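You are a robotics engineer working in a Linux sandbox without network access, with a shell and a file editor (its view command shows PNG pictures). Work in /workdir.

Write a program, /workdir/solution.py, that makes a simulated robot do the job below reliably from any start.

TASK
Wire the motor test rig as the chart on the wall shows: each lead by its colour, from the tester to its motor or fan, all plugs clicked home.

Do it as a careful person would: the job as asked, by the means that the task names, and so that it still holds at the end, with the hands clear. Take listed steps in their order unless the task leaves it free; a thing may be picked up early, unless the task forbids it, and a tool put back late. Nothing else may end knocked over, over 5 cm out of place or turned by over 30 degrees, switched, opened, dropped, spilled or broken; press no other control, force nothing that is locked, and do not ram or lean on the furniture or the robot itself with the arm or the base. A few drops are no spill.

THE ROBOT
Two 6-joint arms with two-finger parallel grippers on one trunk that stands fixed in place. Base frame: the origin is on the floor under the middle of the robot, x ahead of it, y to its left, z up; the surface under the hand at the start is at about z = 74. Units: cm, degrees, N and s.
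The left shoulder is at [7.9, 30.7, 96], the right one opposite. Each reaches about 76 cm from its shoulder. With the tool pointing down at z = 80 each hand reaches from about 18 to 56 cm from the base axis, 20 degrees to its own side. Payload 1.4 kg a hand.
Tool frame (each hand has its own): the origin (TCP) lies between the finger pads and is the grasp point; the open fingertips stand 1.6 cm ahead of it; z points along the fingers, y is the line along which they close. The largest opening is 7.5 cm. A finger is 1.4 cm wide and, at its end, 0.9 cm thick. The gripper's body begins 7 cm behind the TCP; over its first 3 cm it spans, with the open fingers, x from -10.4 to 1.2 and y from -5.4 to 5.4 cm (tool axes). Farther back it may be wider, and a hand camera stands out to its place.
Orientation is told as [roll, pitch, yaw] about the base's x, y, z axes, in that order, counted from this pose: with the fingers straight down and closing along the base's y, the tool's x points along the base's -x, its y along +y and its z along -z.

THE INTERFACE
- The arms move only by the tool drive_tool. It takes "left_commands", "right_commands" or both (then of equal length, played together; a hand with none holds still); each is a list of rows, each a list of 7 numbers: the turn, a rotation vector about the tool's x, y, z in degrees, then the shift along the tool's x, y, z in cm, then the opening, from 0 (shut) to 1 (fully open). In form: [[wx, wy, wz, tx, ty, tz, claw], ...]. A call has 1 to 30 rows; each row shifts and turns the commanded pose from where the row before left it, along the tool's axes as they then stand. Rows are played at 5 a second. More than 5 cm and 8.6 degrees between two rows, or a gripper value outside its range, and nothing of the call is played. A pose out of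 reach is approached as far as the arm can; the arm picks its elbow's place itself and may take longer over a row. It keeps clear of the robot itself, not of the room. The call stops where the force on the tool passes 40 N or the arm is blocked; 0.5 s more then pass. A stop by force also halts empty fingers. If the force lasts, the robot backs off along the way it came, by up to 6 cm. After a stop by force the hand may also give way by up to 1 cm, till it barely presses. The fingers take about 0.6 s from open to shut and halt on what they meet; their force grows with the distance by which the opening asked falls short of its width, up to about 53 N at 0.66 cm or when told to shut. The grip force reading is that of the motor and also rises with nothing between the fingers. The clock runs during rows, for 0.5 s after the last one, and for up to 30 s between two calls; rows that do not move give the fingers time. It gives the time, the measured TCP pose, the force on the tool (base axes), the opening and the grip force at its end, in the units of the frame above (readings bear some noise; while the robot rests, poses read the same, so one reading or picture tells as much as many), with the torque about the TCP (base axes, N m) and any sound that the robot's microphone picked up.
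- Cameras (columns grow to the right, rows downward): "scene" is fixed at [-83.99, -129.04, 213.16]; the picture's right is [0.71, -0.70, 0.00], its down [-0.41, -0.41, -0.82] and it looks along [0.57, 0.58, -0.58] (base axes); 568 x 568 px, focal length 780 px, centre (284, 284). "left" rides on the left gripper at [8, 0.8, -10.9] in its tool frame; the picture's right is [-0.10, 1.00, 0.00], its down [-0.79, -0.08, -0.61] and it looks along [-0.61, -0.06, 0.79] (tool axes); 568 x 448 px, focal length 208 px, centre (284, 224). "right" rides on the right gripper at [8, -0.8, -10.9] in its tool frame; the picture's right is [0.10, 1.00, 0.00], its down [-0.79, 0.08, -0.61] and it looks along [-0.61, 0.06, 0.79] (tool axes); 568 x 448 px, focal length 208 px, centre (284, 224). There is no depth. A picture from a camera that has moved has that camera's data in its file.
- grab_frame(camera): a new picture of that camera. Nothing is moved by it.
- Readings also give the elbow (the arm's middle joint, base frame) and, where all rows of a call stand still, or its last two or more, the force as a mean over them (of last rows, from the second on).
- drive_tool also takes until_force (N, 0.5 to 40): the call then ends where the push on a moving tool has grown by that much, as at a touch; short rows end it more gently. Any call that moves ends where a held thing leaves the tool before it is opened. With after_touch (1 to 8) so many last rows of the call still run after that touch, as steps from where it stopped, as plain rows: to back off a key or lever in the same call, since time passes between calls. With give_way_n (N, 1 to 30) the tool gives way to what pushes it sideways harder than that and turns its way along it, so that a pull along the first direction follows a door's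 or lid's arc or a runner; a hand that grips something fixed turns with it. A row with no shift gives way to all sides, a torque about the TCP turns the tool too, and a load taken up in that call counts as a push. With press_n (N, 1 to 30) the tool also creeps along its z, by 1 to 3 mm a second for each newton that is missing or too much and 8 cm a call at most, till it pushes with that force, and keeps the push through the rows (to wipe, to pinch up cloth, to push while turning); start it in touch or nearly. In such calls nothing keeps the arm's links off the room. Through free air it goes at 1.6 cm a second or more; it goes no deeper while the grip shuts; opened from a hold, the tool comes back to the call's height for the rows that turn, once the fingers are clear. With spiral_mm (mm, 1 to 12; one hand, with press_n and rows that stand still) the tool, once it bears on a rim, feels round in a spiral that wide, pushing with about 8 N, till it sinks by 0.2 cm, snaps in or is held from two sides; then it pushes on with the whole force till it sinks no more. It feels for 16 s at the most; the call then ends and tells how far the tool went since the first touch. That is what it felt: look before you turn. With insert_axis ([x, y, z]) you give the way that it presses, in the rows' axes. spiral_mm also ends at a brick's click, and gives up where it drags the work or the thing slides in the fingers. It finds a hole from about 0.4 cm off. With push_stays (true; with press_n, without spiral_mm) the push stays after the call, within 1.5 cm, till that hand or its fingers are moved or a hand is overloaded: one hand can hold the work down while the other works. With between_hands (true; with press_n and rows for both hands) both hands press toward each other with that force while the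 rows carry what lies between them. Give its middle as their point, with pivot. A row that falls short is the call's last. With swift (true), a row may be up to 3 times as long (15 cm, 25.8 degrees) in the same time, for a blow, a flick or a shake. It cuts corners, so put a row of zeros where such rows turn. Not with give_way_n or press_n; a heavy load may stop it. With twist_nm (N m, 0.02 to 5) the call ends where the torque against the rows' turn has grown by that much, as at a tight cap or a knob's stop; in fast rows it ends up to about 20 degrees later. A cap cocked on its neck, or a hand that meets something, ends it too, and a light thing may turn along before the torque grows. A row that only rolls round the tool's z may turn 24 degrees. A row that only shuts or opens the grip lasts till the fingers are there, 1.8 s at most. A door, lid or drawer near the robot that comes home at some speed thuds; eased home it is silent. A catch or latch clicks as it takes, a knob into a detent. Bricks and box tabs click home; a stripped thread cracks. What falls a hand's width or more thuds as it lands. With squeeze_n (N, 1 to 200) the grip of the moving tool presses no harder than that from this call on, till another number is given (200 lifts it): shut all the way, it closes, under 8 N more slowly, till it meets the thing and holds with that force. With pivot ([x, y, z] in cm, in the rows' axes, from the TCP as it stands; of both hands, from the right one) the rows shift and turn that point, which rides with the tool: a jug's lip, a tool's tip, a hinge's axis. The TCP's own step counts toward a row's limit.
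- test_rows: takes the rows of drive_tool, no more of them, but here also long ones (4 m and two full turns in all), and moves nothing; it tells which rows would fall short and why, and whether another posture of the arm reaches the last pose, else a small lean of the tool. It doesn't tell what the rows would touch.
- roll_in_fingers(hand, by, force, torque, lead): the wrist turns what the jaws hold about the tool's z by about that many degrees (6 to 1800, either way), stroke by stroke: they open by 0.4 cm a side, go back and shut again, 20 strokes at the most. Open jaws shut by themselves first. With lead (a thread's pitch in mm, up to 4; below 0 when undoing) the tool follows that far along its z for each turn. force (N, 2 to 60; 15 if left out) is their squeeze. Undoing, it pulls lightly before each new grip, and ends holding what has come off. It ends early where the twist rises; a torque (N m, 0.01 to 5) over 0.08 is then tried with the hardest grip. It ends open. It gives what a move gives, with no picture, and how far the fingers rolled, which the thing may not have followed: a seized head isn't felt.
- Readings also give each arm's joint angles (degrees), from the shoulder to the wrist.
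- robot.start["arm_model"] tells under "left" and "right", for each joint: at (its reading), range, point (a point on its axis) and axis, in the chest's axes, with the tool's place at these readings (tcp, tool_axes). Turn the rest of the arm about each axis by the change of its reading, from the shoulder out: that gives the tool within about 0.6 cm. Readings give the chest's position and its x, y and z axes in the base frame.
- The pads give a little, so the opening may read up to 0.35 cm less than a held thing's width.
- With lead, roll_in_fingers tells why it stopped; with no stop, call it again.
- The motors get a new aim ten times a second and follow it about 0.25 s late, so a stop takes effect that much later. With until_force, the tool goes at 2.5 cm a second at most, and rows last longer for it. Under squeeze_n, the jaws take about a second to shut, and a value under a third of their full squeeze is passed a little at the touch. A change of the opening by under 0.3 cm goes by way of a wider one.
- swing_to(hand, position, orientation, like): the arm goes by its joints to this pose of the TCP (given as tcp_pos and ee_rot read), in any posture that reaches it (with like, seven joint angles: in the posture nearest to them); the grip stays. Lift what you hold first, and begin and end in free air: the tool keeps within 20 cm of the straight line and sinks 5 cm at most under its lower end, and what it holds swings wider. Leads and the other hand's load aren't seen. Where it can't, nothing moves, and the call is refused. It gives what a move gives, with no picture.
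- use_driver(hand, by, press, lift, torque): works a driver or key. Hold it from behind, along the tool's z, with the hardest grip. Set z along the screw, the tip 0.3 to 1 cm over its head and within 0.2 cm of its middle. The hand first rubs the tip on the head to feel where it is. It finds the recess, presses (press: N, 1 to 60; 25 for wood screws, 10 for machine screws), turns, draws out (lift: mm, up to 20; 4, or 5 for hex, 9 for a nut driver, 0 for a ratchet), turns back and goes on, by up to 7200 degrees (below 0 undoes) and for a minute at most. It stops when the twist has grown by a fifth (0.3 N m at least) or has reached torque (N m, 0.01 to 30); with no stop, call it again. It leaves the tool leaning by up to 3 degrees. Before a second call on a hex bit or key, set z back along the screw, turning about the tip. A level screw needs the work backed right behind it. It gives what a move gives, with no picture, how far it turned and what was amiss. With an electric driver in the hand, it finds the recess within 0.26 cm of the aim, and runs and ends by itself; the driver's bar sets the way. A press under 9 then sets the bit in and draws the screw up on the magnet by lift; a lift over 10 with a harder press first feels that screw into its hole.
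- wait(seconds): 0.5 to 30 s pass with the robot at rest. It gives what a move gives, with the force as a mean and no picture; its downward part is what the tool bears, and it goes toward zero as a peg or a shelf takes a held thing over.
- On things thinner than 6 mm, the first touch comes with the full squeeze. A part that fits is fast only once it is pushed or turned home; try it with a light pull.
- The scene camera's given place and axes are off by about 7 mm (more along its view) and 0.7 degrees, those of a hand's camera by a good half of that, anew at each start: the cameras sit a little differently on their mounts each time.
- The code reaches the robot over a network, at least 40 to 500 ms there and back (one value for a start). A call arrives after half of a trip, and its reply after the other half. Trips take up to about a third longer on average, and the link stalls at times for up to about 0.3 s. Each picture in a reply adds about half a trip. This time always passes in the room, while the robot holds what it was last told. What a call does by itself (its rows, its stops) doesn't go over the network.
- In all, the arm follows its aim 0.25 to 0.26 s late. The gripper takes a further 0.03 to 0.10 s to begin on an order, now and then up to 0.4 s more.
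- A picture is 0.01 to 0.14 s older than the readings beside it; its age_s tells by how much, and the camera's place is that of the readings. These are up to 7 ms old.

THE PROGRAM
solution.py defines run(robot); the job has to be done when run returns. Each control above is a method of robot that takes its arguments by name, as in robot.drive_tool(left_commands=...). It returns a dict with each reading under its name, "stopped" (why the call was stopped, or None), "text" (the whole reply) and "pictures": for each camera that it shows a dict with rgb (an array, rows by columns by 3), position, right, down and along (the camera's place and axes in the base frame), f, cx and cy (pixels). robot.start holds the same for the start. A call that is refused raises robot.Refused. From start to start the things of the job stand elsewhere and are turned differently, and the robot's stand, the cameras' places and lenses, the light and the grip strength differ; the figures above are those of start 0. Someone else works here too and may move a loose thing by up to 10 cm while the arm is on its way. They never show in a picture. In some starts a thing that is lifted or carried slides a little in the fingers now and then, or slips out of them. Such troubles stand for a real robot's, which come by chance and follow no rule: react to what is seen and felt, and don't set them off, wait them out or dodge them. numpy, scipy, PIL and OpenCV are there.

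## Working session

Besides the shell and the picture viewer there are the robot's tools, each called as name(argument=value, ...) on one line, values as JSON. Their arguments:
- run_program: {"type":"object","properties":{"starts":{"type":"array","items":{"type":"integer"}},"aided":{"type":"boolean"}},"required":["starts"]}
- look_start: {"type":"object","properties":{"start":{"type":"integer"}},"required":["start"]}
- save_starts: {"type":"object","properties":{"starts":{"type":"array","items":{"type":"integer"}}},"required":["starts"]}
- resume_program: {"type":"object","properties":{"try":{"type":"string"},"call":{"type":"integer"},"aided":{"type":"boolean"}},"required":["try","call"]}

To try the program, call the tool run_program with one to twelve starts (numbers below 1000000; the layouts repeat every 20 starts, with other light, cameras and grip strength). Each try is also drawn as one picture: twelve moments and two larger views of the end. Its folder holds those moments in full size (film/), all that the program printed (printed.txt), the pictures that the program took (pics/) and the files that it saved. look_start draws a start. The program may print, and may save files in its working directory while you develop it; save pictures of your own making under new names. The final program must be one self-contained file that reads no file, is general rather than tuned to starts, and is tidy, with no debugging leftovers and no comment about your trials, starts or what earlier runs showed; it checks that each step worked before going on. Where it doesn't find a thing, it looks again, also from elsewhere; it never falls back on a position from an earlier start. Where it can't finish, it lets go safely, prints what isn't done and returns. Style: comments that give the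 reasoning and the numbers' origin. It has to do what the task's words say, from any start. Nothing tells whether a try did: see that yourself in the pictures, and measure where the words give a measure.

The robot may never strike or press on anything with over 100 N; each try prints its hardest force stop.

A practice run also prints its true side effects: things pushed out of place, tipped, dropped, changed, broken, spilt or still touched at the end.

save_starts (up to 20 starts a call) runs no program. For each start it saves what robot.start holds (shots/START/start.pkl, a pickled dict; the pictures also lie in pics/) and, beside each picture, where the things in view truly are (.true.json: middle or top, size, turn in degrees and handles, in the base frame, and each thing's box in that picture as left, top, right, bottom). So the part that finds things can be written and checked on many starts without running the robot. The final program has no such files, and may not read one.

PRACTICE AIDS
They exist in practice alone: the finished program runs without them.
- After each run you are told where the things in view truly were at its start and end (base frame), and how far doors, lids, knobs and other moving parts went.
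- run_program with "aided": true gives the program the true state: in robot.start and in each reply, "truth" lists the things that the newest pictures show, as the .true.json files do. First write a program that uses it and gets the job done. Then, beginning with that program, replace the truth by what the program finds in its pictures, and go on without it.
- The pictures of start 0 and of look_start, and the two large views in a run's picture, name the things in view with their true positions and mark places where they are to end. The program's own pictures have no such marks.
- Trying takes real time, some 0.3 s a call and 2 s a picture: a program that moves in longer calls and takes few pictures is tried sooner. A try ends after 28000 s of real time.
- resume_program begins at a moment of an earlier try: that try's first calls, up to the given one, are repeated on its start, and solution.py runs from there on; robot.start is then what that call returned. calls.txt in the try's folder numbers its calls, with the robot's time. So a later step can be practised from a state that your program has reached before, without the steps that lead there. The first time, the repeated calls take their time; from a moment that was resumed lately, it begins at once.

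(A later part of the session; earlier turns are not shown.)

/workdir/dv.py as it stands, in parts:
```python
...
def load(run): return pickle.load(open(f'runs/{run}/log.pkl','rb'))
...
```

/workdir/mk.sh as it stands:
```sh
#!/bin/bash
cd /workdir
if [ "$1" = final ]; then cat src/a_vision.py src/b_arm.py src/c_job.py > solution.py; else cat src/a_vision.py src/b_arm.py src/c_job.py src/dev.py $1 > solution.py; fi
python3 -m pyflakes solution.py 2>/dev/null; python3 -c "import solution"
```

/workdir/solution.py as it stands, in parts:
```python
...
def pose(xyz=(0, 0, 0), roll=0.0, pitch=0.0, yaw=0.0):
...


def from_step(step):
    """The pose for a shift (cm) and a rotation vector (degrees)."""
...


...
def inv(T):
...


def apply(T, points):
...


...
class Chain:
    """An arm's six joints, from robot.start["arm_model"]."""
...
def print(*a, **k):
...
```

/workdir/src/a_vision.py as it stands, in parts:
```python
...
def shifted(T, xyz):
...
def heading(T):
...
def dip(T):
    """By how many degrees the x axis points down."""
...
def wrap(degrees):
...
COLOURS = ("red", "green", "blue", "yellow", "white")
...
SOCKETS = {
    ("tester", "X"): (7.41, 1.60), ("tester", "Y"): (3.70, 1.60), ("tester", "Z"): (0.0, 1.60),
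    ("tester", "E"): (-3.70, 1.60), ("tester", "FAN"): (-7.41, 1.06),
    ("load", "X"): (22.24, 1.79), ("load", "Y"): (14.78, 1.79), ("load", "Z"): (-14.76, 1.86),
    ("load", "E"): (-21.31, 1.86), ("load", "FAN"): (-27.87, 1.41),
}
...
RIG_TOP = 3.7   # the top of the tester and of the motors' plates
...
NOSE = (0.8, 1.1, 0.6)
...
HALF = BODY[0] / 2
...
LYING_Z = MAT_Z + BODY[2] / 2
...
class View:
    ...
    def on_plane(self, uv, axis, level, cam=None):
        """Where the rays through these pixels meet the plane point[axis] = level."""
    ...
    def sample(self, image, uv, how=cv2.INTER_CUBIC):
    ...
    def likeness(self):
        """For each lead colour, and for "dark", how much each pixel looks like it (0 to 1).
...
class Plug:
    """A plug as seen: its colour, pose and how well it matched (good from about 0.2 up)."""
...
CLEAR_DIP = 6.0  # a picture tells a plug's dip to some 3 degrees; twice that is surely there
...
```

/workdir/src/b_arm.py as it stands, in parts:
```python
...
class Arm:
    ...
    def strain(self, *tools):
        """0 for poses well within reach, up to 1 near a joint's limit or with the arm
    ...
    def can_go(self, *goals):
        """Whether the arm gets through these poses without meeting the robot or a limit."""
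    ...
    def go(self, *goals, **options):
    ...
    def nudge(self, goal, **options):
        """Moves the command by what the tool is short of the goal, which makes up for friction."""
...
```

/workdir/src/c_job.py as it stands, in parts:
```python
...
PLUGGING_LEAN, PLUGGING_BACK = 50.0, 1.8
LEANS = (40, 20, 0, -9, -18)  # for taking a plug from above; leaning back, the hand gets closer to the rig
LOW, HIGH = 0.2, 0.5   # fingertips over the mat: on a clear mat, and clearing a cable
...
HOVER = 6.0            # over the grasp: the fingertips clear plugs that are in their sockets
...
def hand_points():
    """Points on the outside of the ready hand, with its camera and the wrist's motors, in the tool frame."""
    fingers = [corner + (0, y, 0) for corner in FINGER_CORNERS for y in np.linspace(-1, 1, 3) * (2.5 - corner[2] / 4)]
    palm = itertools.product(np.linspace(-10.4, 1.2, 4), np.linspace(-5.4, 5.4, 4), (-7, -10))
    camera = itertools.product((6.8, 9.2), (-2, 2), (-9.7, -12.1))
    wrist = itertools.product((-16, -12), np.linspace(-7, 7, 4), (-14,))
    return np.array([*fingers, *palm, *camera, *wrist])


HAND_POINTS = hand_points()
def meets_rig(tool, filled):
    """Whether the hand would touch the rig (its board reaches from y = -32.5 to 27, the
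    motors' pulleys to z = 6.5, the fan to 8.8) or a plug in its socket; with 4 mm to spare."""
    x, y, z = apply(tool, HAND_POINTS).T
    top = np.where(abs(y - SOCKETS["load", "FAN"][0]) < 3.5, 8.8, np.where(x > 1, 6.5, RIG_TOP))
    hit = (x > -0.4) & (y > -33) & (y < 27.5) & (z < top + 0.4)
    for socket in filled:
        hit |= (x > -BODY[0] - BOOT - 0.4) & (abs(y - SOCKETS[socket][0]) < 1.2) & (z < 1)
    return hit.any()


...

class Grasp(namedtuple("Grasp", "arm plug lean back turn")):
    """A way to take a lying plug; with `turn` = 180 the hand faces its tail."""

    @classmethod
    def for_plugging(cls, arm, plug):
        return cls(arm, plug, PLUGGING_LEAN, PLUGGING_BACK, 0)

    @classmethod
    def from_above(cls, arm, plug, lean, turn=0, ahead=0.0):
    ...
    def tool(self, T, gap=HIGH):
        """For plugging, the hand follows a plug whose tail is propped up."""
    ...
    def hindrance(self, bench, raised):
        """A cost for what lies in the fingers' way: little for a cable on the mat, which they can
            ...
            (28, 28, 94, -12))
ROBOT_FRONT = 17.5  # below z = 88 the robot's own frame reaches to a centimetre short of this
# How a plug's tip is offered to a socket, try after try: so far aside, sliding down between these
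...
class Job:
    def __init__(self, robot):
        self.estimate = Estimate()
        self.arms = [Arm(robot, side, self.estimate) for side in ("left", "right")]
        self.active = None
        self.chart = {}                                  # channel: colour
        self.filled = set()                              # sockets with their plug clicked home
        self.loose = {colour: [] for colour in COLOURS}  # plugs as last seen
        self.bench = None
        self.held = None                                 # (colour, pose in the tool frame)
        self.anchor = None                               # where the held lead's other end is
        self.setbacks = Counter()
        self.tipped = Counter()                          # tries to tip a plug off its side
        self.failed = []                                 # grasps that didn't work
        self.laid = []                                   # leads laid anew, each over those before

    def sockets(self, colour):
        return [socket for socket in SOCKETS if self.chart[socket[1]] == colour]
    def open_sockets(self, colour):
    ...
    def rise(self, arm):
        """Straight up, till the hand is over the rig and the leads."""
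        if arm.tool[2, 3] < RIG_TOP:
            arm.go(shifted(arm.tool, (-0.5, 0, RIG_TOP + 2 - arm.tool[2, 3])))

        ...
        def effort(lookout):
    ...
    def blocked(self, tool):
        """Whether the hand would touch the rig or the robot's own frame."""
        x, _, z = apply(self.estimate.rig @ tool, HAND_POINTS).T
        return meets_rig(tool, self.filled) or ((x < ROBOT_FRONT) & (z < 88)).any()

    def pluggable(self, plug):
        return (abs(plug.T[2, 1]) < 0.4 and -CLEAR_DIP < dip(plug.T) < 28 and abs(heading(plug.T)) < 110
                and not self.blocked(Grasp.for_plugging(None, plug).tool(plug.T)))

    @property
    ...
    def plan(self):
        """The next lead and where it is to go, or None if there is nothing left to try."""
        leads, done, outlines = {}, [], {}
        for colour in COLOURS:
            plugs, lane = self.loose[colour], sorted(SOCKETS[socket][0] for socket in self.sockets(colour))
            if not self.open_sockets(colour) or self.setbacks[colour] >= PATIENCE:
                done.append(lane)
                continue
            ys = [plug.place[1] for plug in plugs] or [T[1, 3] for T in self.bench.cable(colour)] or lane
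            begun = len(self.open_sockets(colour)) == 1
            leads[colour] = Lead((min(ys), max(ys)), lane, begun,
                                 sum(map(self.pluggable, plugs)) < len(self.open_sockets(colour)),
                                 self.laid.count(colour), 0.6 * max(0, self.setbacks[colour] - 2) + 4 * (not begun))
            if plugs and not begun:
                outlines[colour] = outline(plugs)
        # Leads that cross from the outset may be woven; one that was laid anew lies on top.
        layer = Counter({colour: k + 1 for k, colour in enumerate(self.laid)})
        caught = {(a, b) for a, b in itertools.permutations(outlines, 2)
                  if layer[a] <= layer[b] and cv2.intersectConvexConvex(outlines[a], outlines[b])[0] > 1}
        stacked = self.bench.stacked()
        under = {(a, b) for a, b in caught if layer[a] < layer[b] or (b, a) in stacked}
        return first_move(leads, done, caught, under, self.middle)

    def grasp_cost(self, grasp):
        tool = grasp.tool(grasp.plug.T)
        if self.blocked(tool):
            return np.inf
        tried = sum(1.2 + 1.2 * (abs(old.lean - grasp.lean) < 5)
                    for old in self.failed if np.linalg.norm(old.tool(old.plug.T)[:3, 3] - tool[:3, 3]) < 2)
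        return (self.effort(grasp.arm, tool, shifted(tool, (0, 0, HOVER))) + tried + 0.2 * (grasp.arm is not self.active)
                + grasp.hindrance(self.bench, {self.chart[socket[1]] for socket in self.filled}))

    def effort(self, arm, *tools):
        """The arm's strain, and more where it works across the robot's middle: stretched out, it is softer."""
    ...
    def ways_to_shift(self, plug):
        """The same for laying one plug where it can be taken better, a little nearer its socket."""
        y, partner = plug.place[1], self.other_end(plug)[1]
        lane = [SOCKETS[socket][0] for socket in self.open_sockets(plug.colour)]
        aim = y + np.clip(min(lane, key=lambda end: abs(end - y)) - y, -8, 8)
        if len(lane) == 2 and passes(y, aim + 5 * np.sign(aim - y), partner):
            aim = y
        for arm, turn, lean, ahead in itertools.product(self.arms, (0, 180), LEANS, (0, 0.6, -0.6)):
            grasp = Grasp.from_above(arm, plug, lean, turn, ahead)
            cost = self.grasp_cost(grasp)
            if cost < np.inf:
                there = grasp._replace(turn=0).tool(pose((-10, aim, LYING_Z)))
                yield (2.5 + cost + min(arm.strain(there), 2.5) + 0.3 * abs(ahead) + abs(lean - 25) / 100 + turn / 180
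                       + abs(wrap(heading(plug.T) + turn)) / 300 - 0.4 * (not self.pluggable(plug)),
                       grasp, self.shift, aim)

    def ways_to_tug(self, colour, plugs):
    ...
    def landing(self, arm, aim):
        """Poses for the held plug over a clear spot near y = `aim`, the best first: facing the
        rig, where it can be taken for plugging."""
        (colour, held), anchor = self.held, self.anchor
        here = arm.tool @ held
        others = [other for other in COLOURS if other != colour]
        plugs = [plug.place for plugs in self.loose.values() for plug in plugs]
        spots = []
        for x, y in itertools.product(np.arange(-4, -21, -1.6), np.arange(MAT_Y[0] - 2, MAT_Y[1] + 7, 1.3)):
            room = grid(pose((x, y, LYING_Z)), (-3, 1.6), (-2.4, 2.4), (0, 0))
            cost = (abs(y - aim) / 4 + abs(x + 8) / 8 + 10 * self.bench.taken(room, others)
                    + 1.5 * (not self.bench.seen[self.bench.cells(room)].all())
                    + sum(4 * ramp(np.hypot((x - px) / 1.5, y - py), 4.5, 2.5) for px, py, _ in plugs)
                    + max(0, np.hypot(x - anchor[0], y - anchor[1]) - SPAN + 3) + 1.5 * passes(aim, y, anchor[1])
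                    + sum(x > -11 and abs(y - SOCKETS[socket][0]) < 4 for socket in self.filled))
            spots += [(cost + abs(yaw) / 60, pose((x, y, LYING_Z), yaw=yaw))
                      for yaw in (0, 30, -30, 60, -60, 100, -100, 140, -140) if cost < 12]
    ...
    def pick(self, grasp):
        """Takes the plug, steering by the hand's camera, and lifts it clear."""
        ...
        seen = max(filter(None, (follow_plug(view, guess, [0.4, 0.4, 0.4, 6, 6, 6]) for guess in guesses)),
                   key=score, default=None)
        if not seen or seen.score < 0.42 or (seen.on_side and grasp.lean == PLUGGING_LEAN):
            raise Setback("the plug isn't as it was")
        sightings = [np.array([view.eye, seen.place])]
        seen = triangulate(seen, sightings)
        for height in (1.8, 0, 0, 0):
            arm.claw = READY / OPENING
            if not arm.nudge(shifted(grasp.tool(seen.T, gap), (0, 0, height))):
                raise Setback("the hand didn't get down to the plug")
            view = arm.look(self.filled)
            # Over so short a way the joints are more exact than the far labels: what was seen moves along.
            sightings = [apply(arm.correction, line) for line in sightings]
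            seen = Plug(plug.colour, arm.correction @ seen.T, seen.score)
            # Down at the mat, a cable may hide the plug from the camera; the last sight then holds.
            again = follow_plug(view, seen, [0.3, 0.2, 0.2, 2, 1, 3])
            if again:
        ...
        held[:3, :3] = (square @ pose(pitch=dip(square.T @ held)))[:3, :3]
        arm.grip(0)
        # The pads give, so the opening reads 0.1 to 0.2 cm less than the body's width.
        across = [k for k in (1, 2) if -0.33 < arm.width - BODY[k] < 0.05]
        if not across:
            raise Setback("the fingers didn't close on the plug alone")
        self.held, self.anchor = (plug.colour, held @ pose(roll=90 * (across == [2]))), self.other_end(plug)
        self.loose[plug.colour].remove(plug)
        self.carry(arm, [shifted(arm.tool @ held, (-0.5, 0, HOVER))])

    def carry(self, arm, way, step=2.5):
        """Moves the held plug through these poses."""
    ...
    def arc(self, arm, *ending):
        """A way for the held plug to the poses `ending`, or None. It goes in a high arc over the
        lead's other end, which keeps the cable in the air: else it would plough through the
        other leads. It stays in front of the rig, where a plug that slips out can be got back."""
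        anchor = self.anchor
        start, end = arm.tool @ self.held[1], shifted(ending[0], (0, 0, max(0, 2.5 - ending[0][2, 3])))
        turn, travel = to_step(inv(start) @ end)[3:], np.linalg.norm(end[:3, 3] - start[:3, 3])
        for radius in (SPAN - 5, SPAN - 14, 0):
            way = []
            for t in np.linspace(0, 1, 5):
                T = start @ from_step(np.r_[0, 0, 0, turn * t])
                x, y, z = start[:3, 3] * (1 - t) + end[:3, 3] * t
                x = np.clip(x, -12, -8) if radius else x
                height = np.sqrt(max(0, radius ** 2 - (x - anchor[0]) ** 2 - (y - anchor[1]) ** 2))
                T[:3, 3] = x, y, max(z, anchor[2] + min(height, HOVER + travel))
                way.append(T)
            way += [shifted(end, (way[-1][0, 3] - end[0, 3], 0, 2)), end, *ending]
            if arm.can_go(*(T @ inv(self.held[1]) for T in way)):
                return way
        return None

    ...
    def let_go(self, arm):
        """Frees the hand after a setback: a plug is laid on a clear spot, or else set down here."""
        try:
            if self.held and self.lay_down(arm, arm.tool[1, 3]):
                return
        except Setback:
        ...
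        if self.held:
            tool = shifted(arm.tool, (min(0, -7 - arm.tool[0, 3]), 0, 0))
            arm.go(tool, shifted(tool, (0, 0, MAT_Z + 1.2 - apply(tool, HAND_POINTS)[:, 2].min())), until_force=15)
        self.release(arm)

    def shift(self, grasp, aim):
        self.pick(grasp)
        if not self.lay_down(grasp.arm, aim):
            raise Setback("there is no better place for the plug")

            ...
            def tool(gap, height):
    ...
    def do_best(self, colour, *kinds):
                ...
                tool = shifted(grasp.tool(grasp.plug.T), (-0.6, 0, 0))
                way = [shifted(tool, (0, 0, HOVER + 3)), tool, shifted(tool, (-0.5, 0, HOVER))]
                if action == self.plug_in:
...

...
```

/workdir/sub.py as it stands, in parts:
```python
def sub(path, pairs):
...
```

```bash
cd /workdir; sed -n 420,765p src/a_vision.py
```

```text
        down, right = np.gradient(model, PRINT_PITCH)
        rows, columns = np.indices(model.shape) * PRINT_PITCH
        A = np.stack([model, right, down, cv2.Laplacian(model, -1), 1 + 0 * model, rows, columns], -1)[ok]
        w = np.ones(len(A))
        for _ in range(3):
            normal = A.T @ (A * w[:, None]) + 1e-6 * np.eye(7)
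            x = np.linalg.solve(normal, A.T @ (patch[ok] * w))
            rest = patch[ok] - A @ x
            w = 1 / (1 + (rest / (3.7 * np.median(abs(rest)) + 0.03 * abs(x[0]) + 1e-3)) ** 2)
        if x[0] <= 0 or (A[:, :3] @ x[:3]).std() < 1.3 * rest.std():
            continue  # covered by a cable, or drowned in a reflection
        # Some six camera pixels share their noise; a twelfth of a pixel remains at best.
        spread = (np.linalg.inv(normal)[1:3, 1:3] * 6 * (rest.std() / x[0] * size / PRINT_PITCH) ** 2
                  + np.eye(2) * (size / 12) ** 2)
        marks.append((view.pixels(middle + [0, *x[1:3] / x[0]]), middle,
                      np.linalg.cholesky(np.linalg.inv(spread)).T))
    return marks


def locate(view, spread, reach, filled=(), start=(0,) * 6):
    """Corrects view.cam by the rig's labels. `spread` is the covariance of its error.
    Gives the correction, its covariance and the number of marks that agree, or None."""
    expected, x = view.cam, np.array(start, float)
    stages = [lambda r=r: rough_marks(view, r) for r in ([reach, 1.0] if reach > 1 else [reach])]
    for stage in stages + [lambda: exact_marks(view, filled)] * 3:
        view.cam = expected @ from_step(x)
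        marks = stage()
        if len(marks) < 2:
            continue
        uv, places, weights = map(np.array, zip(*marks))

        def misses(step):
            off = view.on_plane(uv, 0, 0.0, expected @ from_step(step)) - places
            return np.einsum("nij,nj->ni", weights, off[:, 1:]).ravel()

        x, left, trust = robust_fit(misses, x, spread, np.ones(2 * len(marks)), 2.5, group=2)
    agreeing = int((trust > 0.4).sum()) if len(marks) >= 2 else 0
    view.located = agreeing >= 3 and agreeing >= 0.6 * len(marks)
    view.cam = expected @ from_step(x) if view.located else expected
    return (x, left, agreeing) if view.located else None


# --------------------------------------------------------------------------
# Plugs
# --------------------------------------------------------------------------


def plug_edges(view, T):
    """The pieces of a plug's edges that show from this camera, in the plug's frame."""
    eye, seen = apply(inv(T), view.eye), []
    for part in PLUG_PARTS:
        facing = part.faces[:, :3] @ eye + part.faces[:, 3] > 0
        pieces = [np.zeros((0, 2, 3))]
        for a, b, i, j in part.edges:
            if facing[i] != facing[j] or (facing[i] and part.creased):
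                length = np.linalg.norm(np.diff(view.pixels(apply(T, part.corners[[a, b]])), axis=0))
                # A crease shows at the middle of the rounding, inside the sharp corner.
                inward = 0.025 * (part.faces[i, :3] + part.faces[j, :3]) * (facing[i] == facing[j])
                if length > 1.5:
                    pieces.append(split(*(part.corners[[a, b]] - inward), int(np.clip(round(length / 4), 1, 12))))
        pieces = np.vstack(pieces)
        for other in PLUG_PARTS + (CABLE_START,):
            if other is not part:
                pieces = pieces[~(other.hides(pieces[:, 0], eye) | other.hides(pieces[:, 1], eye))]
        seen.append(pieces)
    return np.vstack(seen)


def fit_plug(view, T, spread, start=(0,) * 6):
    """Moves a plug's pose till its edges lie on the picture's. `spread` tells how far it
    may go (cm and degrees, own axes). Gives the pose and the share of edges that fit."""
    x = np.array(start, float)
    for reach in (2.5, 2, 1.5):
        now = T @ from_step(x)
        pieces = plug_edges(view, now)
        if len(pieces) < 6:
            return T, 0.0
        uv, normal, clear = find_edges(view, view.pixels(apply(now, pieces)), reach)
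        middles = pieces.mean(1)
        x, _, trust = robust_fit(lambda s: ((view.pixels(apply(T @ from_step(s), middles)) - uv) * normal).sum(1),
                                 x, np.diag(np.square(spread)), clear / 0.4 ** 2, 0.35 * reach)
    return T @ from_step(x), float((clear * trust).mean())


def colour_match(view, colour, poses, slack=0.0):
    """Which of these poses, all at one place, best shows as a body of this colour with a white
    nose and a black boot, shifted by up to `slack` cm: its misfit (0: perfect, 1: nothing
    there), the pixel that its middle then has, and the pose."""
    middle, per_cm = view.pixels(poses[0][:3, 3]), view.f / max(view.depth(poses[0][:3, 3]), 3)
    zoom = min(1, 7 / per_cm)   # 7 pixels a centimetre are enough
    ring = 0.3 * per_cm * zoom  # a rim round the plug must be free of it
    corners = (view.pixels(np.array([apply(T, PLUG_CORNERS) for T in poses])) - middle) * zoom
    half = int(min(np.abs(corners).max() + ring, 30)) + 2
    size, white, slack = 2 * half + 1, 255 * (colour == "white"), int(np.ceil(slack * per_cm * zoom))
    drawings = []
    for T, points in zip(poses, np.round((((corners + half + 0.5) * 3 - 0.5) * 4).clip(-8000, 8000)).astype(np.int32)):
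        body, nose, boot = map(cv2.convexHull, np.split(points, (8, 16)))
        parts = [(nose, (white, 255, 0, 255)), (body, (255, white, 0, 255)), (boot, (0, 0, 255, 255))]
        fine = np.zeros((3 * size, 3 * size, 4), np.uint8)  # the three colours, and what counts
        cv2.polylines(fine, [body, nose, boot], True, (0, 0, 0, 255), max(1, int(6 * ring)), shift=2)
        for hull, paint in parts[::-1 if apply(inv(T), view.eye)[0] > 0 else 1]:
            cv2.fillConvexPoly(fine, hull, paint, shift=2)
        drawings.append(cv2.resize(fine, (size, size), interpolation=cv2.INTER_AREA))
    drawings = np.float32(drawings).transpose(0, 3, 1, 2) / 255
    model = drawings[:, :3].reshape(len(poses), -1)
    weight = (drawings[:, 3:] * np.float32([1, 0.6, 0.6])[:, None, None]).reshape(len(poses), -1)
    uv = middle + (np.dstack(np.indices((size + 2 * slack,) * 2)[::-1]) - half - slack) / zoom
    patch = np.dstack([view.sample(view.likeness[name], uv, cv2.INTER_LINEAR) for name in (colour, "white", "dark")])
    shown = np.lib.stride_tricks.sliding_window_view(patch, (size, size), (0, 1)).reshape(-1, model.shape[1])
    misfit = 1 + (shown ** 2 @ weight.T - 2 * (shown @ (weight * model).T)) / (weight * model ** 2).sum(1)
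    row, column, best = np.unravel_index(misfit.argmin(), (2 * slack + 1, 2 * slack + 1, len(poses)))
    return float(misfit.min()), middle + (np.array([column, row]) - slack) / zoom, poses[best]


class Plug:
    """A plug as seen: its colour, pose and how well it matched (good from about 0.2 up)."""

    def __init__(self, colour, T, score):
        self.colour, self.T, self.score = colour, T, score

    @property
    def place(self):
        return self.T[:3, 3]

    @property
    def on_side(self):
        return abs(self.T[2, 1]) > abs(self.T[2, 2])


# Roll and pitch in which a plug is looked for: flat or on its side, else propped up by a cable.
LYING = ((0, 0), (90, 0))
PROPPED = ((0, 20), (90, 20), (0, -15), (45, 20), (-45, 20), (0, 45), (90, 45))
CLEAR_DIP = 6.0  # a picture tells a plug's dip to some 3 degrees; twice that is surely there


def match_plug(view, colour, uv, roll, pitch):
    """The plug that best fits the picture near this pixel, resting on the mat in about this attitude."""
    height = MAT_Z - apply(pose(roll=roll, pitch=pitch), PLUG_CORNERS)[:, 2].min()
    place = view.on_plane(uv, 2, height)
    misfit, uv, T = colour_match(view, colour, [pose(place, roll, pitch, yaw) for yaw in range(0, 360, 15)], 0.8)
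    T = shifted(T, view.on_plane(uv, 2, height) - place)
    if misfit > 0.7:
        return Plug(colour, T, -misfit)
    turns = (12, 12, 12) if (roll, pitch) in PROPPED else (3, 12, 3) if roll else (3, 3, 12)
    T, fit = fit_plug(view, T, (0.6, 0.6, 0.6, *turns))
    return Plug(colour, T, fit - colour_match(view, colour, [T])[0])


def find_plugs(view, colour, count=2, near=None):
    """The plugs of this colour that lie on the bench, the clearest first. `count` are expected;
    with `near`, within 2.5 cm of that place."""
    ground = view.on_plane(np.dstack(np.indices(view.grey.shape)[::-1]), 2, LYING_Z)
    depth = view.depth(ground)
    bench = (depth > 3) & (depth < 55) & (ground[..., 0] < 0.5) & (ground[..., 0] > -45) & (view.free > 0)
    # Plugs are where the colour is thicker than a cable (radius 0.2) can be.
    blob = ((view.likeness[colour] > 0.5) & bench).astype(np.uint8)
    radius = cv2.distanceTransform(blob, cv2.DIST_L2, 5) * depth / view.f
    cores, number = ndimage.label(radius > 0.42)
    found = []
    for core in (cores == k for k in range(1, number + 1)):
        place = np.average(ground[core], 0, radius[core] ** 4)
        if radius[core].max() < 1.8 and (near is None or np.linalg.norm((place - near)[:2]) < 2.5):
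            uv = view.pixels(place)
            found.append((max((match_plug(view, colour, uv, *attitude) for attitude in LYING), key=score), uv))
    plugs = []
    for rank, (plug, uv) in enumerate(sorted(found, key=lambda pair: -pair[0].score)):
        if rank < count and -0.8 < plug.score < 0.35 and np.linalg.norm(plug.place - view.eye) < 28:
            propped = max((match_plug(view, colour, uv, *attitude) for attitude in PROPPED), key=score)
            plug = propped if propped.score > plug.score + 0.06 else plug
        if plug.score > 0 and view.inside(view.pixels(plug.place), 6):
            plugs.append(plug)
    return distinct(plugs, 1.4)


def score(plug):
    return plug.score


def distinct(plugs, apart):
    """The plugs by falling score, without those that repeat a better one."""
    plugs = sorted(plugs, key=score, reverse=True)
    return [plug for k, plug in enumerate(plugs)
            if all(np.linalg.norm(plug.place - better.place) > apart for better in plugs[:k])]


def follow_plug(view, plug, spread):
    """A plug that was seen a moment ago, in a new view; None if it is gone. In the hand's
    shadow white looks like any grey, so that plug is known by its edges alone."""
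    _, uv, _ = colour_match(view, plug.colour, [plug.T], 0.6)
    ray = np.r_[(uv - view.centre) / view.f, 1]
    centred = shifted(plug.T, apply(view.cam, ray * view.depth(plug.place)) - plug.place)
    T, fit = max((fit_plug(view, plug.T, spread, to_step(inv(plug.T) @ start)) for start in (plug.T, centred)),
                 key=lambda result: result[1])
    coloured = plug.colour == "white" or colour_share(view, plug.colour, T) > 0.25
    return Plug(plug.colour, T, fit) if fit > 0.3 and coloured else None


def triangulate(plug, sightings):
    """The plug, moved to where the lines of sight (eye, place) meet. One picture tells the line
    to 0.8 mm, but the distance only to 4 mm, as bright plugs look larger and dark ones smaller.
    That the plug rests on the mat, or a little over it, settles what the lines leave open."""
    resting = MAT_Z + (-(PLUG_CORNERS @ plug.T[2, :3]).min() if abs(dip(plug.T)) > CLEAR_DIP
                       else BODY[2 - plug.on_side] / 2)
    weights, places = [np.diag([0, 0, 1 / 0.2 ** 2])], [(0, 0, resting)]
    for eye, place in sightings:
        along = (place - eye) / np.linalg.norm(place - eye)
        weights.append((np.eye(3) - np.outer(along, along)) / 0.08 ** 2)
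        places.append(place)
    place = np.linalg.solve(sum(weights), np.einsum("nij,nj->i", weights, places))
    return Plug(plug.colour, shifted(plug.T, place - plug.place), plug.score)


def colour_share(view, colour, T):
    """How much of the body's outline at pose T is filled with this colour."""
    inner = np.array(list(itertools.product(np.linspace(-0.42, 0.42, 5), repeat=3))) * BODY
    return view.sample(view.likeness[colour], view.pixels(apply(T, inner))[None], cv2.INTER_LINEAR).mean()


# --------------------------------------------------------------------------
# Cables
# --------------------------------------------------------------------------


class Bench:
    """The bench from above, each place from the nearest view: where each lead's cable shows."""

    PITCH = 0.1
    PLACES = np.stack(np.meshgrid(np.arange(-30, -0.5, PITCH), np.arange(-46, 48, PITCH), MAT_Z + CABLE / 2,
                                  indexing="ij"), -1)[:, :, 0]
    # A thin cable blurs with the mat, but the way in which it shifts the mat's colour stays.
    # These are its angles in the plane of (red - green, yellow - blue).
    HUES = {"red": (-20, 45), "yellow": (50, 105), "green": (120, 190), "blue": (210, 285)}

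    def __init__(self, views, plugs, older=None):
        """What these views don't show is kept from the `older` map."""
        self.views, self.plugs = views, plugs
        self.masks = {colour: older.masks[colour].copy() if older else np.zeros(self.PLACES.shape[:2], np.uint8)
                      for colour in COLOURS}
        nearest = np.full(self.PLACES.shape[:2], 45.0)  # farther off, a cable is under two pixels wide
        for view in views:
            uv, distance = view.pixels(self.PLACES), np.linalg.norm(self.PLACES - view.eye, axis=2)
            better = (distance < nearest) & view.inside(uv) & (view.sample(view.free, uv, cv2.INTER_NEAREST) > 0)
            nearest[better] = distance[better]
            rgb = view.sample(view.rgb, uv, cv2.INTER_LINEAR)
            r, g, b = cv2.split(np.log((rgb + 8.0) / (cv2.medianBlur(rgb, 39) + 8.0)))  # 39: over twice a plug
            shift = r - g + 1j * ((r + g) / 2 - b)
            strength = {colour: abs(shift) * ((np.angle(shift, deg=True) - low) % 360 < high - low)
                        for colour, (low, high) in self.HUES.items()}
            strength["white"] = 1.7 * np.min([r, g, b], 0)
            for plug in plugs:
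                for colour, part in ((plug.colour, PLUG_ROOM), ("white", PLUG_PARTS[1])):
                    outline = view.on_plane(view.pixels(apply(plug.T, part.corners)), 2, MAT_Z + CABLE / 2)
                    hull = cv2.convexHull(np.array(self.cells(outline)[::-1], np.int32).T.copy())
                    cv2.fillConvexPoly(strength[colour], hull, 0)
                    cv2.polylines(strength[colour], [hull], True, 0, 4)
            for colour, s in strength.items():  # half the peak is where a blurred line truly ends
                self.masks[colour][better] = ((s > 0.22) & (s > 0.45 * cv2.dilate(s, np.ones((7, 7)))))[better]
        self.fresh = nearest < 45
        self.seen = self.fresh | (older.seen if older else False)

    def cells(self, points):
        cells = np.round((points - self.PLACES[0, 0])[:, :2] / self.PITCH).astype(int)
        return tuple(cells.clip(0, np.subtract(self.PLACES.shape[:2], 1)).T)

    def taken(self, points, colours=COLOURS):
        """The share of these places on the bench that leads of these colours take up."""
        return np.max([self.masks[colour][self.cells(points)] for colour in colours], 0).mean()

    def hanging(self, points, colours):
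        """The same for places in the air, by the nearest view that shows most of them."""
        for view in sorted(self.views, key=lambda view: np.linalg.norm(view.eye - points.mean(0))):
            uv = view.pixels(points)[None]
            seen = view.inside(uv) & (view.sample(view.free, uv, cv2.INTER_NEAREST) > 0)
            if colours and seen.mean() > 0.7:
                return np.max([view.sample(view.likeness[c], uv, cv2.INTER_LINEAR) > 0.3 for c in colours], 0)[seen].mean()
        return 0.0

    def pieces(self, colour):
        """The parts of a lead's cable that were just seen, without specks."""
        labels, count = ndimage.label(self.masks[colour] & self.fresh, np.ones((3, 3)))
        sizes = np.bincount(labels.ravel()) * self.PITCH ** 2
        return [(labels == k).astype(np.uint8) for k in range(1, count + 1) if sizes[k] > 0.6]

    def stacked(self):
        """(upper, lower) for leads that cross: the upper one shows in a break of the lower."""
        disc = cv2.getStructuringElement(cv2.MORPH_ELLIPSE, (2 * round(1.1 / self.PITCH) + 1,) * 2)
        pieces, shown = {colour: self.pieces(colour) for colour in COLOURS}, Counter()
        for lower in COLOURS:
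            breaks = sum(cv2.dilate(piece, disc) for piece in pieces[lower]) > 1
            for upper in set(COLOURS) - {lower}:
                shown[upper, lower] = np.sum(breaks * sum(pieces[upper])) * self.PITCH ** 2
        return {pair for pair, size in shown.items() if size > 0.15 + shown[pair[::-1]]}

    def cable(self, colour):
        """Poses along a lead's cable, a centimetre apart, with x along it and toward the rig."""
        points = self.PLACES[sum(self.pieces(colour), 0 * self.masks[colour]) > 0]
        found = []
        for point in points[::7]:
            near = points[np.linalg.norm(points - point, axis=1) < 1.3]
            (across, along), axes = np.linalg.eigh(np.cov(near[:, :2].T) if len(near) > 5 else np.eye(2))
            middle = near.mean(0)
            if across < 0.05 and along > 0.4 and all(np.linalg.norm(middle - T[:3, 3]) > 1 for T in found):
                found.append(pose(middle, yaw=np.degrees(np.arctan(axes[1, 1] / (axes[0, 1] or 1e-9)))))
        return found


# --------------------------------------------------------------------------
# The chart
# --------------------------------------------------------------------------


def read_chart(view):
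    """The lead colour of each of the chart's rows, or None.

    Each row has a level bar in its lead's colour, with a caption over it, from the tester's
    socket to the load of the same name. The four dyed bars are found by colour. The white one
    fills the gap that they leave in the even spacing; with no gap it is the last if a caption
    stands under the lowest dyed bar, else the first."""
    step = 0.15
    y, z = np.meshgrid(np.arange(40, -40, -step), np.arange(42, -8, -step))
    uv = view.pixels(np.stack([0 * y + WALL_X, y, z], -1))
    seen = view.inside(uv) & (view.on_plane(uv, 0, 0.0)[..., 2] > RIG_TOP)  # lower rays show the rig
    dyed = [colour for colour in COLOURS if colour != "white"]
    bars = np.array([cv2.blur(view.sample(view.likeness[colour], uv, cv2.INTER_LINEAR) * seen, (7, 3))
                     for colour in dyed])
    columns = np.flatnonzero((bars.max(1) > 0.25).all(0))
    if len(columns) * step < 8:  # less might miss the captions
        return None
    rows = bars.argmax(1)[:, columns]
    middle = np.median(rows, 1)
    gaps = np.diff(np.sort(middle))
    spacing = np.median(gaps)
    if not 2 < spacing * step < 7 or abs(gaps / spacing - np.round(gaps / spacing)).max() > 0.25:
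        return None
    slots = np.round((middle - middle.min()) / spacing).astype(int)
    if slots.max() == 3:
        strokes = cv2.blur(abs(cv2.Sobel(view.sample(view.grey, uv), -1, 1, 0)), (1, 5))
        lettering = strokes[(rows + round(0.55 * spacing)).clip(0, len(z) - 1), columns].mean(1)
        share = lettering[slots == 3][0] / np.median(lettering[slots < 3])
        if 0.35 < share < 0.55:
            return None
        slots += share < 0.5
    if slots.max() > 4 or len(set(slots)) < 4:
        return None
    named = dict(zip(slots, dyed))
    return {channel: named.get(slot, "white") for slot, channel in enumerate(CHANNELS)}
```

```bash
cd /workdir; sed -n 460,476p src/c_job.py; cp -r src src_v6; cat lf.sh f.sh; ls runs | tail -40
```

```text
                    + sum(x > -11 and abs(y - SOCKETS[socket][0]) < 4 for socket in self.filled))
            spots += [(cost + abs(yaw) / 60, pose((x, y, LYING_Z), yaw=yaw))
                      for yaw in (0, 30, -30, 60, -60, 100, -100, 140, -140) if cost < 12]
        spots = sorted(spots, key=lambda spot: spot[0])[:400]
        spots.sort(key=lambda spot: spot[0] + 2 * (not self.pluggable(Plug(colour, spot[1], 0))))
        # A plug on its side tips over beyond 37 degrees. It is tried to both sides in turn, as the
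        # cable's twist may work against one; it fits its socket either way up.
        on_side = Plug(colour, here, 0).on_side
        self.tipped[colour] += on_side
        roll = 60 * (-1) ** self.tipped[colour] * on_side
        for _, T in spots:
            T = T @ pose(roll=roll) @ inv(level(here)) @ here
            tool = T @ inv(held)
            lowest = min(apply(tool, HAND_POINTS)[:, 2].min(), apply(T, PLUG_CORNERS)[:, 2].min())
            if not self.blocked(tool) and arm.strain(tool) < 1:
                yield shifted(T, (0, 0, MAT_Z + 0.25 - lowest))

#!/bin/bash
grep -E "^#|lead:|plan|press ->|heard: (pop|thud)|blocked|force on|hardest" $(ls runs/$1/dev.txt runs/$1/printed.txt 2>/dev/null | head -1) | sed -E 's/, \{.*//; s/, set\(\)//; s/ +/ /g; s/\[ /[/g; s/ lean/ l/; s/ back [-0-9.]+//; s/ turn 0//; s/([0-9])\.[0-9]*/\1/g; s/survey -> //; s/ s0//; s/ t[0-9]+ / /; s/ tip.*//; s/ \(the readings.*//' | cut -c1-${2:-110} | awk '{ if ($0 ~ /press -> True/) {printf " OK"} else if ($0 ~ /press -> False/) {printf " no"} else if ($0 ~ /plan ->/) {sub(/.*plan -> /,""); printf "\nPLAN %s", $0} else if ($0 ~ /lead:/) {sub(/.*lead:/,""); printf " !!%s", $0} else if ($0 ~ /^ #/) {printf " {%s}", $0} else {printf "\n  %s", $0} }'; echo
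f () 
{ 
    awk -v a=$2 -v b=$3 '{ if (match($0,/#[0-9]+/)) n=substr($0,RSTART+1,RLENGTH-1)+0; if (n>=a && n<=b) print }' $(ls runs/$1/dev.txt runs/$1/printed.txt 2>/dev/null | head -1) | sed -E 's/ +/ /g; s/\[ /[/g; s/ \]/]/g; s/share [0-9.]+ //' | cut -c1-190
}
013_start4
014_start2
014_start4
015_start0
015_start1
015_start10
015_start13
015_start18
015_start4
015_start5
015_start6
016_start0
016_start1
016_start10
016_start4
017_start0
017_start1
017_start10
017_start13
017_start5
017_start8
018_start13
019_start10
019_start2
019_start3
019_start4
019_start6
019_start7
020_start20
020_start25
020_start29
020_start31
020_start32
020_start33
020_start34
020_start35
020_start36
020_start37
020_start38
020_start39
```

```bash
cd /workdir; grep -n -iE "lean|force on|blocked" runs/017_start13/printed.txt | grep -v "<" | cut -c1-330 | head; ls runs/017_start13 | head; cat runs/017_start13/calls.txt | head -5; grep -n -i "lean" runs/017_start13/*.txt | grep -v "<" | cut -c1-400 | head
```

```text
13:   #23  the right forearm leant on something, up to 20 N
16:   #25  the right forearm leant on something, up to 45 N 
18:   #26  the right forearm leant on something, up to 19 N 
calls.txt
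film.png
log.pkl
map_018.png
map_035.png
map_065.png
map_094.png
map_126.png
map_157.png
map_188.png
1 3.1 s drive_tool
2 4.7 s drive_tool
3 5.9 s wait
4 6.1 s grab_frame
5 8.5 s drive_tool
runs/017_start13/printed.txt:13:   #23  the right forearm leant on something, up to 20 N
runs/017_start13/printed.txt:16:   #25  the right forearm leant on something, up to 45 N 
runs/017_start13/printed.txt:18:   #26  the right forearm leant on something, up to 19 N 
```

```bash
cd /workdir; sed -n 1,24p runs/017_start13/printed.txt | cut -c1-220; cat > w1.py <<'E'
import pickle, numpy as np
import solution as S
from solution import *
L=pickle.load(open('runs/017_start13/log.pkl','rb'))
st=pickle.load(open('shots/13/start.pkl','rb'))
chest=pose(st['chest position']); chest[:3,:3]=Rotation.from_matrix(np.array(st['chest axes']).T).as_matrix()
ch=Chain(st['arm_model']['right'],chest)
x=[e for e in L if 'x' in e and e['n']<30][-1]['x']
rig=pose(x[:3],yaw=x[3])
for e in L:
    if 20<=e['n']<=28 and 'right_joint angles' in e['r']:
        ang=np.array(e['r']['right_joint angles'])[ch.used]+x[16:22]
        T=ch.chest; pts=[];axs=[]
        for axis,point,turn in zip(ch.axes,ch.points,ang-ch.at):
            axs.append(T[:3,:3]@axis); pts.append(apply(T,point))
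            step=from_step(np.r_[0,0,0,axis*turn]); step[:3,3]=point-step[:3,:3]@point; T=T@step
        T=T@ch.tool
        builtins.print(e['n'],e['name'],ang,'tcp',apply(inv(rig),T[:3,3]),'j4',apply(inv(rig),pts[3]),'j5',apply(inv(rig),pts[4]),rig[:3,:3].T@axs[4],'elbow',apply(inv(rig),pts[2]), e['r']['right_wrist_force'])
E
python3 w1.py
```

```text
  #4 calibrate -> (True, array([ 0.16,  0.19,  0.76,  0.17,  0.07, -0.1 ]))
   #6 look r ok tool [-7.03  5.47 16.18] [ -3.5 -32.6   2.5] corr [ 9.05  7.54 -0.92] [-2.9  1.9  0.5]
  #6 begin -> ({'X': 'red', 'Y': 'green', 'Z': 'blue', 'E': 'yellow', 'FAN': 'white'}, array([40.44, -8.17, 78.01,  0.66]))
   #8 look r ok tool [-9.3  -7.96 12.87] [-0.9 -3.  -0.2] corr [0.14 0.18 0.41] [ 0.2 -0.3 -0.8]
  #16 calibrate -> (True, array([ 0.05,  0.26,  1.05,  0.04, -0.02,  0.03]))
   #18 look l ok tool [-9.06 25.31 12.71] [ 0.9 -2.7  2.8] corr [-1.27  0.91 -0.25] [0.8 2.6 3.3]
  #18 survey -> 4 views r(-6,-13,20 s0.6) r(-8,-8,20 s0.5) g(-13,20,-20 s0.5) g(-11,25,-20 s0.5) b(-15,-20,-34 s0.6) b(-18,-25,-33 s0.5) y(-4,16,3 s0.4) y(-5,21,5 s0.4) w(-5,1,12 s0.4) w(-6,7,11 s0.4)
  #18 plan -> ('blue', -36) caught br rb_ awkward rgbw 1s
#20 t34 hoist <right blue [-14.97 -20.37  -3.31] [ -0.1  -1.4 -33.8] s0.61 lean -18 back -0.2 turn 0> -36
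   #22 look r ok tool [-14.47 -20.33   6.31] [  0.7  17.9 -33.3] corr [ 0.29  0.24 -0.05] [ 0.5 -0.2  0.1]
   #22 follow blue [-14.93 -20.33  -3.67] [  1.3  -4.8 -33.3] s0.77 share 0.83 rel [0.38 0.25 9.98] TRUE [26.0, -29.0, 74.6] yaw -33 tilt 89
   #22 follow blue [-14.94 -20.32  -3.59] [  1.2  -4.1 -33.3] s0.75 share 0.83 rel [0.4  0.25 9.9 ] TRUE [26.0, -29.0, 74.6] yaw -33 tilt 89
   #23  the right forearm leant on something, up to 20 N
   #24 look r NOT LOCATED tool [-14.87 -20.35   0.38] [  0.1  18.5 -33.3] corr [ 0.05 -0.09 -0.02] [-0.   0.2  0.1]
   #24 follow blue [-15.17 -20.36  -3.73] [  2.2  -4.2 -33.4] s0.70 share 0.96 rel [0.25 0.18 4.11] TRUE [26.0, -29.0, 74.6] yaw -33 tilt 89
   #25  the right forearm leant on something, up to 45 N 
blue lead: the hand didn't get down to the plug
   #26  the right forearm leant on something, up to 19 N 
  #35 survey -> 3 views r(-6,-13,20 s0.6) r(-8,-8,20 s0.5) g(-13,21,-19 s0.4) g(-11,26,-18 s0.3) b(-18,-25,-33 s0.6) b(-15,-20,-33 s0.6) y(-5,21,4 s0.4) y(-4,16,5 s0.4) w(-5,1,12 s0.5) w(-6,7,11 s0.4)
  #35 plan -> ('green', 31) caught br rb_ awkward rgbw 1s
#37 t62 hoist <left green [-11.19  25.74  -4.1 ] [  1.8   2.6 -17.5] s0.29 lean 0 back 0.2 turn 0> 31
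   #39 follow green [-11.18  25.    -3.84] [ -0.3  -2.2 -21.5] s0.74 share 1.00 rel [-0.13  0.73  9.41] TRUE [29.5, 16.3, 74.6] yaw -22 tilt 90
   #39 follow green [-11.21  25.01  -3.78] [ -1.4  -1.7 -21.5] s0.74 share 1.00 rel [-0.1   0.73  9.35] TRUE [29.5, 16.3, 74.6] yaw -22 tilt 90
   #41 follow green [-11.25  24.91  -3.65] [  0.5  -1.1 -21.7] s0.69 share 0.98 rel [-0.17  0.29  3.61] TRUE [29.5, 16.3, 74.6] yaw -22 tilt 90
21 drive_tool [ -8.87  17.39 123.9   55.77  82.63  22.87] tcp [-14.89 -20.54   6.18] j4 [ -4.83 -26.06  27.62] j5 [ -3.25 -26.32  19.39] [-0.94  0.15  0.29] elbow [-24.57 -22.82  42.98] [-2.0, -0.4, 0.6]
23 drive_tool [ -8.67  26.99 128.    42.47  82.83  22.97] tcp [-15.16 -20.48   0.28] j4 [ -4.93 -25.94  21.65] j5 [ -3.4  -26.19  13.41] [-0.94  0.15  0.3 ] elbow [-20.53 -23.44  41.31] [-1.2, 0.4, 6.7]
25 drive_tool [ -8.57  27.29 128.2   42.37  83.03  23.17] tcp [-15.36 -20.45   0.14] j4 [ -4.97 -25.88  21.45] j5 [ -3.5  -26.11  13.2 ] [-0.94  0.15  0.31] elbow [-20.4  -23.43  41.25] [-1.4, -1.7, 5.5]
26 drive_tool [ -8.77  17.59 126.7   53.37  83.03  23.17] tcp [-15.86 -20.44   5.22] j4 [ -5.56 -25.89  26.57] j5 [ -4.06 -26.13  18.32] [-0.94  0.15  0.3 ] elbow [-24.48 -22.82  42.96] [0.2, -0.7, -1.1]
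27 drive_tool [ 25.33  11.59 108.2   58.17  91.23  24.77] tcp [-9.18 -7.92 12.5 ] j4 [-5.71 -7.95 36.69] j5 [-1.89 -6.18 29.44] [-0.91 -0.42 -0.04] elbow [-27.71 -18.14  43.65] [2.4, 1.3, 0.4]
28 swing_to [ 25.33  11.39 108.    58.67  91.33  24.77] tcp [-9.24 -7.99 12.69] j4 [-5.75 -7.97 36.88] j5 [-1.94 -6.2  29.62] [-0.91 -0.42 -0.03] elbow [-27.79 -18.18  43.67] [-0.2, 0.5, -0.6]
```

```bash
cd /workdir; cat > e1.py <<'E'
from sub import sub
sub('src/c_job.py', [
("LEANS = (40, 20, 0, -9, -18)  # for", "LEANS = (40, 20, 0, -10, -18)  # for"),
("""    \"\"\"Points on the outside of the ready hand, with its camera and the wrist's motors, in the tool frame.\"\"\"""",
 """    \"\"\"Points on the outside of the ready hand, with its camera, in the tool frame. The fifth joint's
    motor stands 9 cm out from the roll axis (x = -4.4), in a direction that changes with the roll.\"\"\""""),
("""    wrist = itertools.product((-16, -12), np.linspace(-7, 7, 4), (-14,))
""", """    wrist = [apply(pose((-4.4, 0, -13.6), yaw=roll), (-9, 0, 0)) for roll in range(-60, 61, 20)]
"""),
("""np.where(x > 1, 6.5, RIG_TOP))""", """np.where((x > 1) & (abs(y) > 10.5), 6.5, RIG_TOP))"""),
("""ROBOT_FRONT = 17.5  # below z = 88 the robot's own frame reaches to a centimetre short of this""",
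 """# The robot's own frame reaches to x = 17 below z = 86.4, and the arm doesn't keep its camera off
# it by itself. The margins are for the joints' errors.
ROBOT_FRONT, ROBOT_TOP = 18.2, 87.5"""),
("""        return meets_rig(tool, self.filled) or ((x < ROBOT_FRONT) & (z < 88)).any()

    def pluggable(self, plug):
        return (abs(plug.T[2, 1]) < 0.4 and -CLEAR_DIP < dip(plug.T) < 28 and abs(heading(plug.T)) < 110
                and not self.blocked(Grasp.for_plugging(None, plug).tool(plug.T)))
""", """        return meets_rig(tool, self.filled) or ((x < ROBOT_FRONT) & (z < ROBOT_TOP)).any()

    def off_frame(self, tool):
        \"\"\"This pose, moved ahead as far as it takes for the hand to pass the robot's frame at any height.\"\"\"
        return shifted(tool, (max(0, ROBOT_FRONT - apply(self.estimate.rig @ tool, HAND_POINTS)[:, 0].min()), 0, 0))

    def pluggable(self, plug):
        return lies_well(plug) and not self.blocked(Grasp.for_plugging(None, plug).tool(plug.T))
"""),
("""class Grasp(namedtuple(""", """def lies_well(plug):
    \"\"\"Whether a plug lies flat, or with its tail propped up a little, and not facing the robot.\"\"\"
    return abs(plug.T[2, 1]) < 0.4 and -CLEAR_DIP < dip(plug.T) < 28 and abs(heading(plug.T)) < 110


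class Grasp(namedtuple("""),
("sum(map(self.pluggable, plugs)) < len(self.open_sockets(colour)),", "sum(map(lies_well, plugs)) < len(self.open_sockets(colour)),"),
("""        return (self.effort(grasp.arm, tool, shifted(tool, (0, 0, HOVER))) + tried + 0.2 * (grasp.arm is not self.active)
                + grasp.hindrance(self.bench, {self.chart[socket[1]] for socket in self.filled}))
""", """        raised = {self.chart[socket[1]] for socket in self.filled if abs(SOCKETS[socket][0] - tool[1, 3]) < 9}
        return (self.effort(grasp.arm, tool, shifted(tool, (0, 0, HOVER))) + grasp.hindrance(self.bench, raised)
                + tried + 0.2 * (grasp.arm is not self.active))
"""),
("""        self.laid = []                                   # leads laid anew, each over those before
""", """        self.laid = []                                   # leads laid anew, each over those before
        self.shifted_from = []                           # places from which plugs were moved
"""),
("""            aim = y
        for arm, turn, lean, ahead in""", """            aim = y
        again = sum(np.linalg.norm(place - plug.place) < 3 for place in self.shifted_from)
        for arm, turn, lean, ahead in"""),
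("""                yield (2.5 + cost + min(arm.strain(there), 2.5) + 0.3 * abs(ahead) + abs(lean - 25) / 100 + turn / 180
                       + abs(wrap(heading(plug.T) + turn)) / 300 - 0.4 * (not self.pluggable(plug)),
                       grasp, self.shift, aim)
""", """                yield (2.5 + cost + again + min(arm.strain(there), 2.5) + 0.3 * abs(ahead) + abs(lean - 25) / 100
                       + turn / 180 + abs(wrap(heading(plug.T) + turn)) / 300 - 0.4 * (not self.pluggable(plug)),
                       grasp, self.shift, aim)
"""),
("""        spots = []
        for x, y in itertools""", """        # Turned the wrong way round, the cable keeps a kink. Of a lead with one end plugged in,
        # it has to bend toward the other socket; that decides for a plug that faces the robot.
        goals = [SOCKETS[socket][0] for socket in self.open_sockets(colour)]
        bias = 45 * np.sign(goals[0] - anchor[1]) * (len(goals) == 1)
        yaws = [yaw for yaw in (0, 30, -30, 60, -60, 100, -100, 140, -140)
                if abs(wrap(heading(here) - bias) + bias - yaw) < 170]
        spots = []
        for x, y in itertools"""),
("""            spots += [(cost + abs(yaw) / 60, pose((x, y, LYING_Z), yaw=yaw))
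                      for yaw in (0, 30, -30, 60, -60, 100, -100, 140, -140) if cost < 12]
""", """            spots += [(cost + abs(yaw) / 60, pose((x, y, LYING_Z), yaw=yaw)) for yaw in yaws if cost < 12]
"""),
("""        spots.sort(key=lambda spot: spot[0] + 2 * (not self.pluggable(Plug(colour, spot[1], 0))))
""", """        # The cable may draw the plug back by a centimetre when it is let go.
        spots.sort(key=lambda spot: spot[0] + sum(not self.pluggable(Plug(colour, shifted(spot[1], (back, 0, 0)), 0))
                                                  for back in (0, 0, -1)))
"""),
("""            if not arm.nudge(shifted(grasp.tool(seen.T, gap), (0, 0, height))):""",
 """            if not arm.nudge(shifted(grasp.tool(seen.T, gap), (0, 0, height)), until_force=22):"""),
("""        self.carry(arm, [shifted(arm.tool @ held, (-0.5, 0, HOVER))])""",
 """        self.carry(arm, [shifted(arm.tool @ self.held[1], (0, 0, HOVER))])"""),
("""            way += [shifted(end, (way[-1][0, 3] - end[0, 3], 0, 2)), end, *ending]
            if arm.can_go(*(T @ inv(self.held[1]) for T in way)):
                return way
""", """            way.append(shifted(end, (way[-1][0, 3] - end[0, 3], 0, 2)))
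            way = [self.off_frame(T @ inv(held)) @ held for T in way] + [end, *ending]
            if arm.can_go(*(T @ inv(held) for T in way)):
                return way
"""),
("""        anchor = self.anchor
        start, end = arm.tool @ self.held[1], shifted""", """        anchor, held = self.anchor, self.held[1]
        start, end = arm.tool @ held, shifted"""),
("""            tool = shifted(arm.tool, (min(0, -7 - arm.tool[0, 3]), 0, 0))
""", """            tool = self.off_frame(shifted(arm.tool, (min(0, -7 - arm.tool[0, 3]), 0, 0)))
"""),
("""    def shift(self, grasp, aim):
        self.pick(grasp)
""", """    def shift(self, grasp, aim):
        self.pick(grasp)
        self.shifted_from.append(grasp.plug.place)
"""),
("""                way = [shifted(tool, (0, 0, HOVER + 3)), tool, shifted(tool, (-0.5, 0, HOVER))]""",
 """                way = [shifted(tool, (0, 0, HOVER + 3)), tool]"""),
("""            arm.go(shifted(arm.tool, (-0.5, 0, RIG_TOP + 2 - arm.tool[2, 3])))""",
 """            arm.go(self.off_frame(shifted(arm.tool, (-0.5, 0, RIG_TOP + 2 - arm.tool[2, 3]))))"""),
])
sub('src/a_vision.py', [
("""        \"\"\"The same for places in the air, by the nearest view that shows most of them.\"\"\"
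""", """        \"\"\"The same for places in the air, by the nearest view that shows most of them.
        The white noses of the plugs that lie there don't count.\"\"\"
"""),
("""            if colours and seen.mean() > 0.7:
                return np.max([view.sample(view.likeness[c], uv, cv2.INTER_LINEAR) > 0.3 for c in colours], 0)[seen].mean()
""", """            if colours and seen.mean() > 0.7:
                shown = {colour: view.sample(view.likeness[colour], uv, cv2.INTER_LINEAR) > 0.3 for colour in COLOURS}
                for plug in self.plugs:
                    nose = apply(plug.T, (HALF + NOSE[0] / 2, 0, 0))
                    shown["white"] &= np.linalg.norm(view.on_plane(uv, 2, nose[2]) - nose, axis=2) > 1.5
                return np.max([shown[colour] for colour in colours], 0)[seen].mean()
"""),
])
E
python3 e1.py; ./mk.sh
```

```text
(no output)
```

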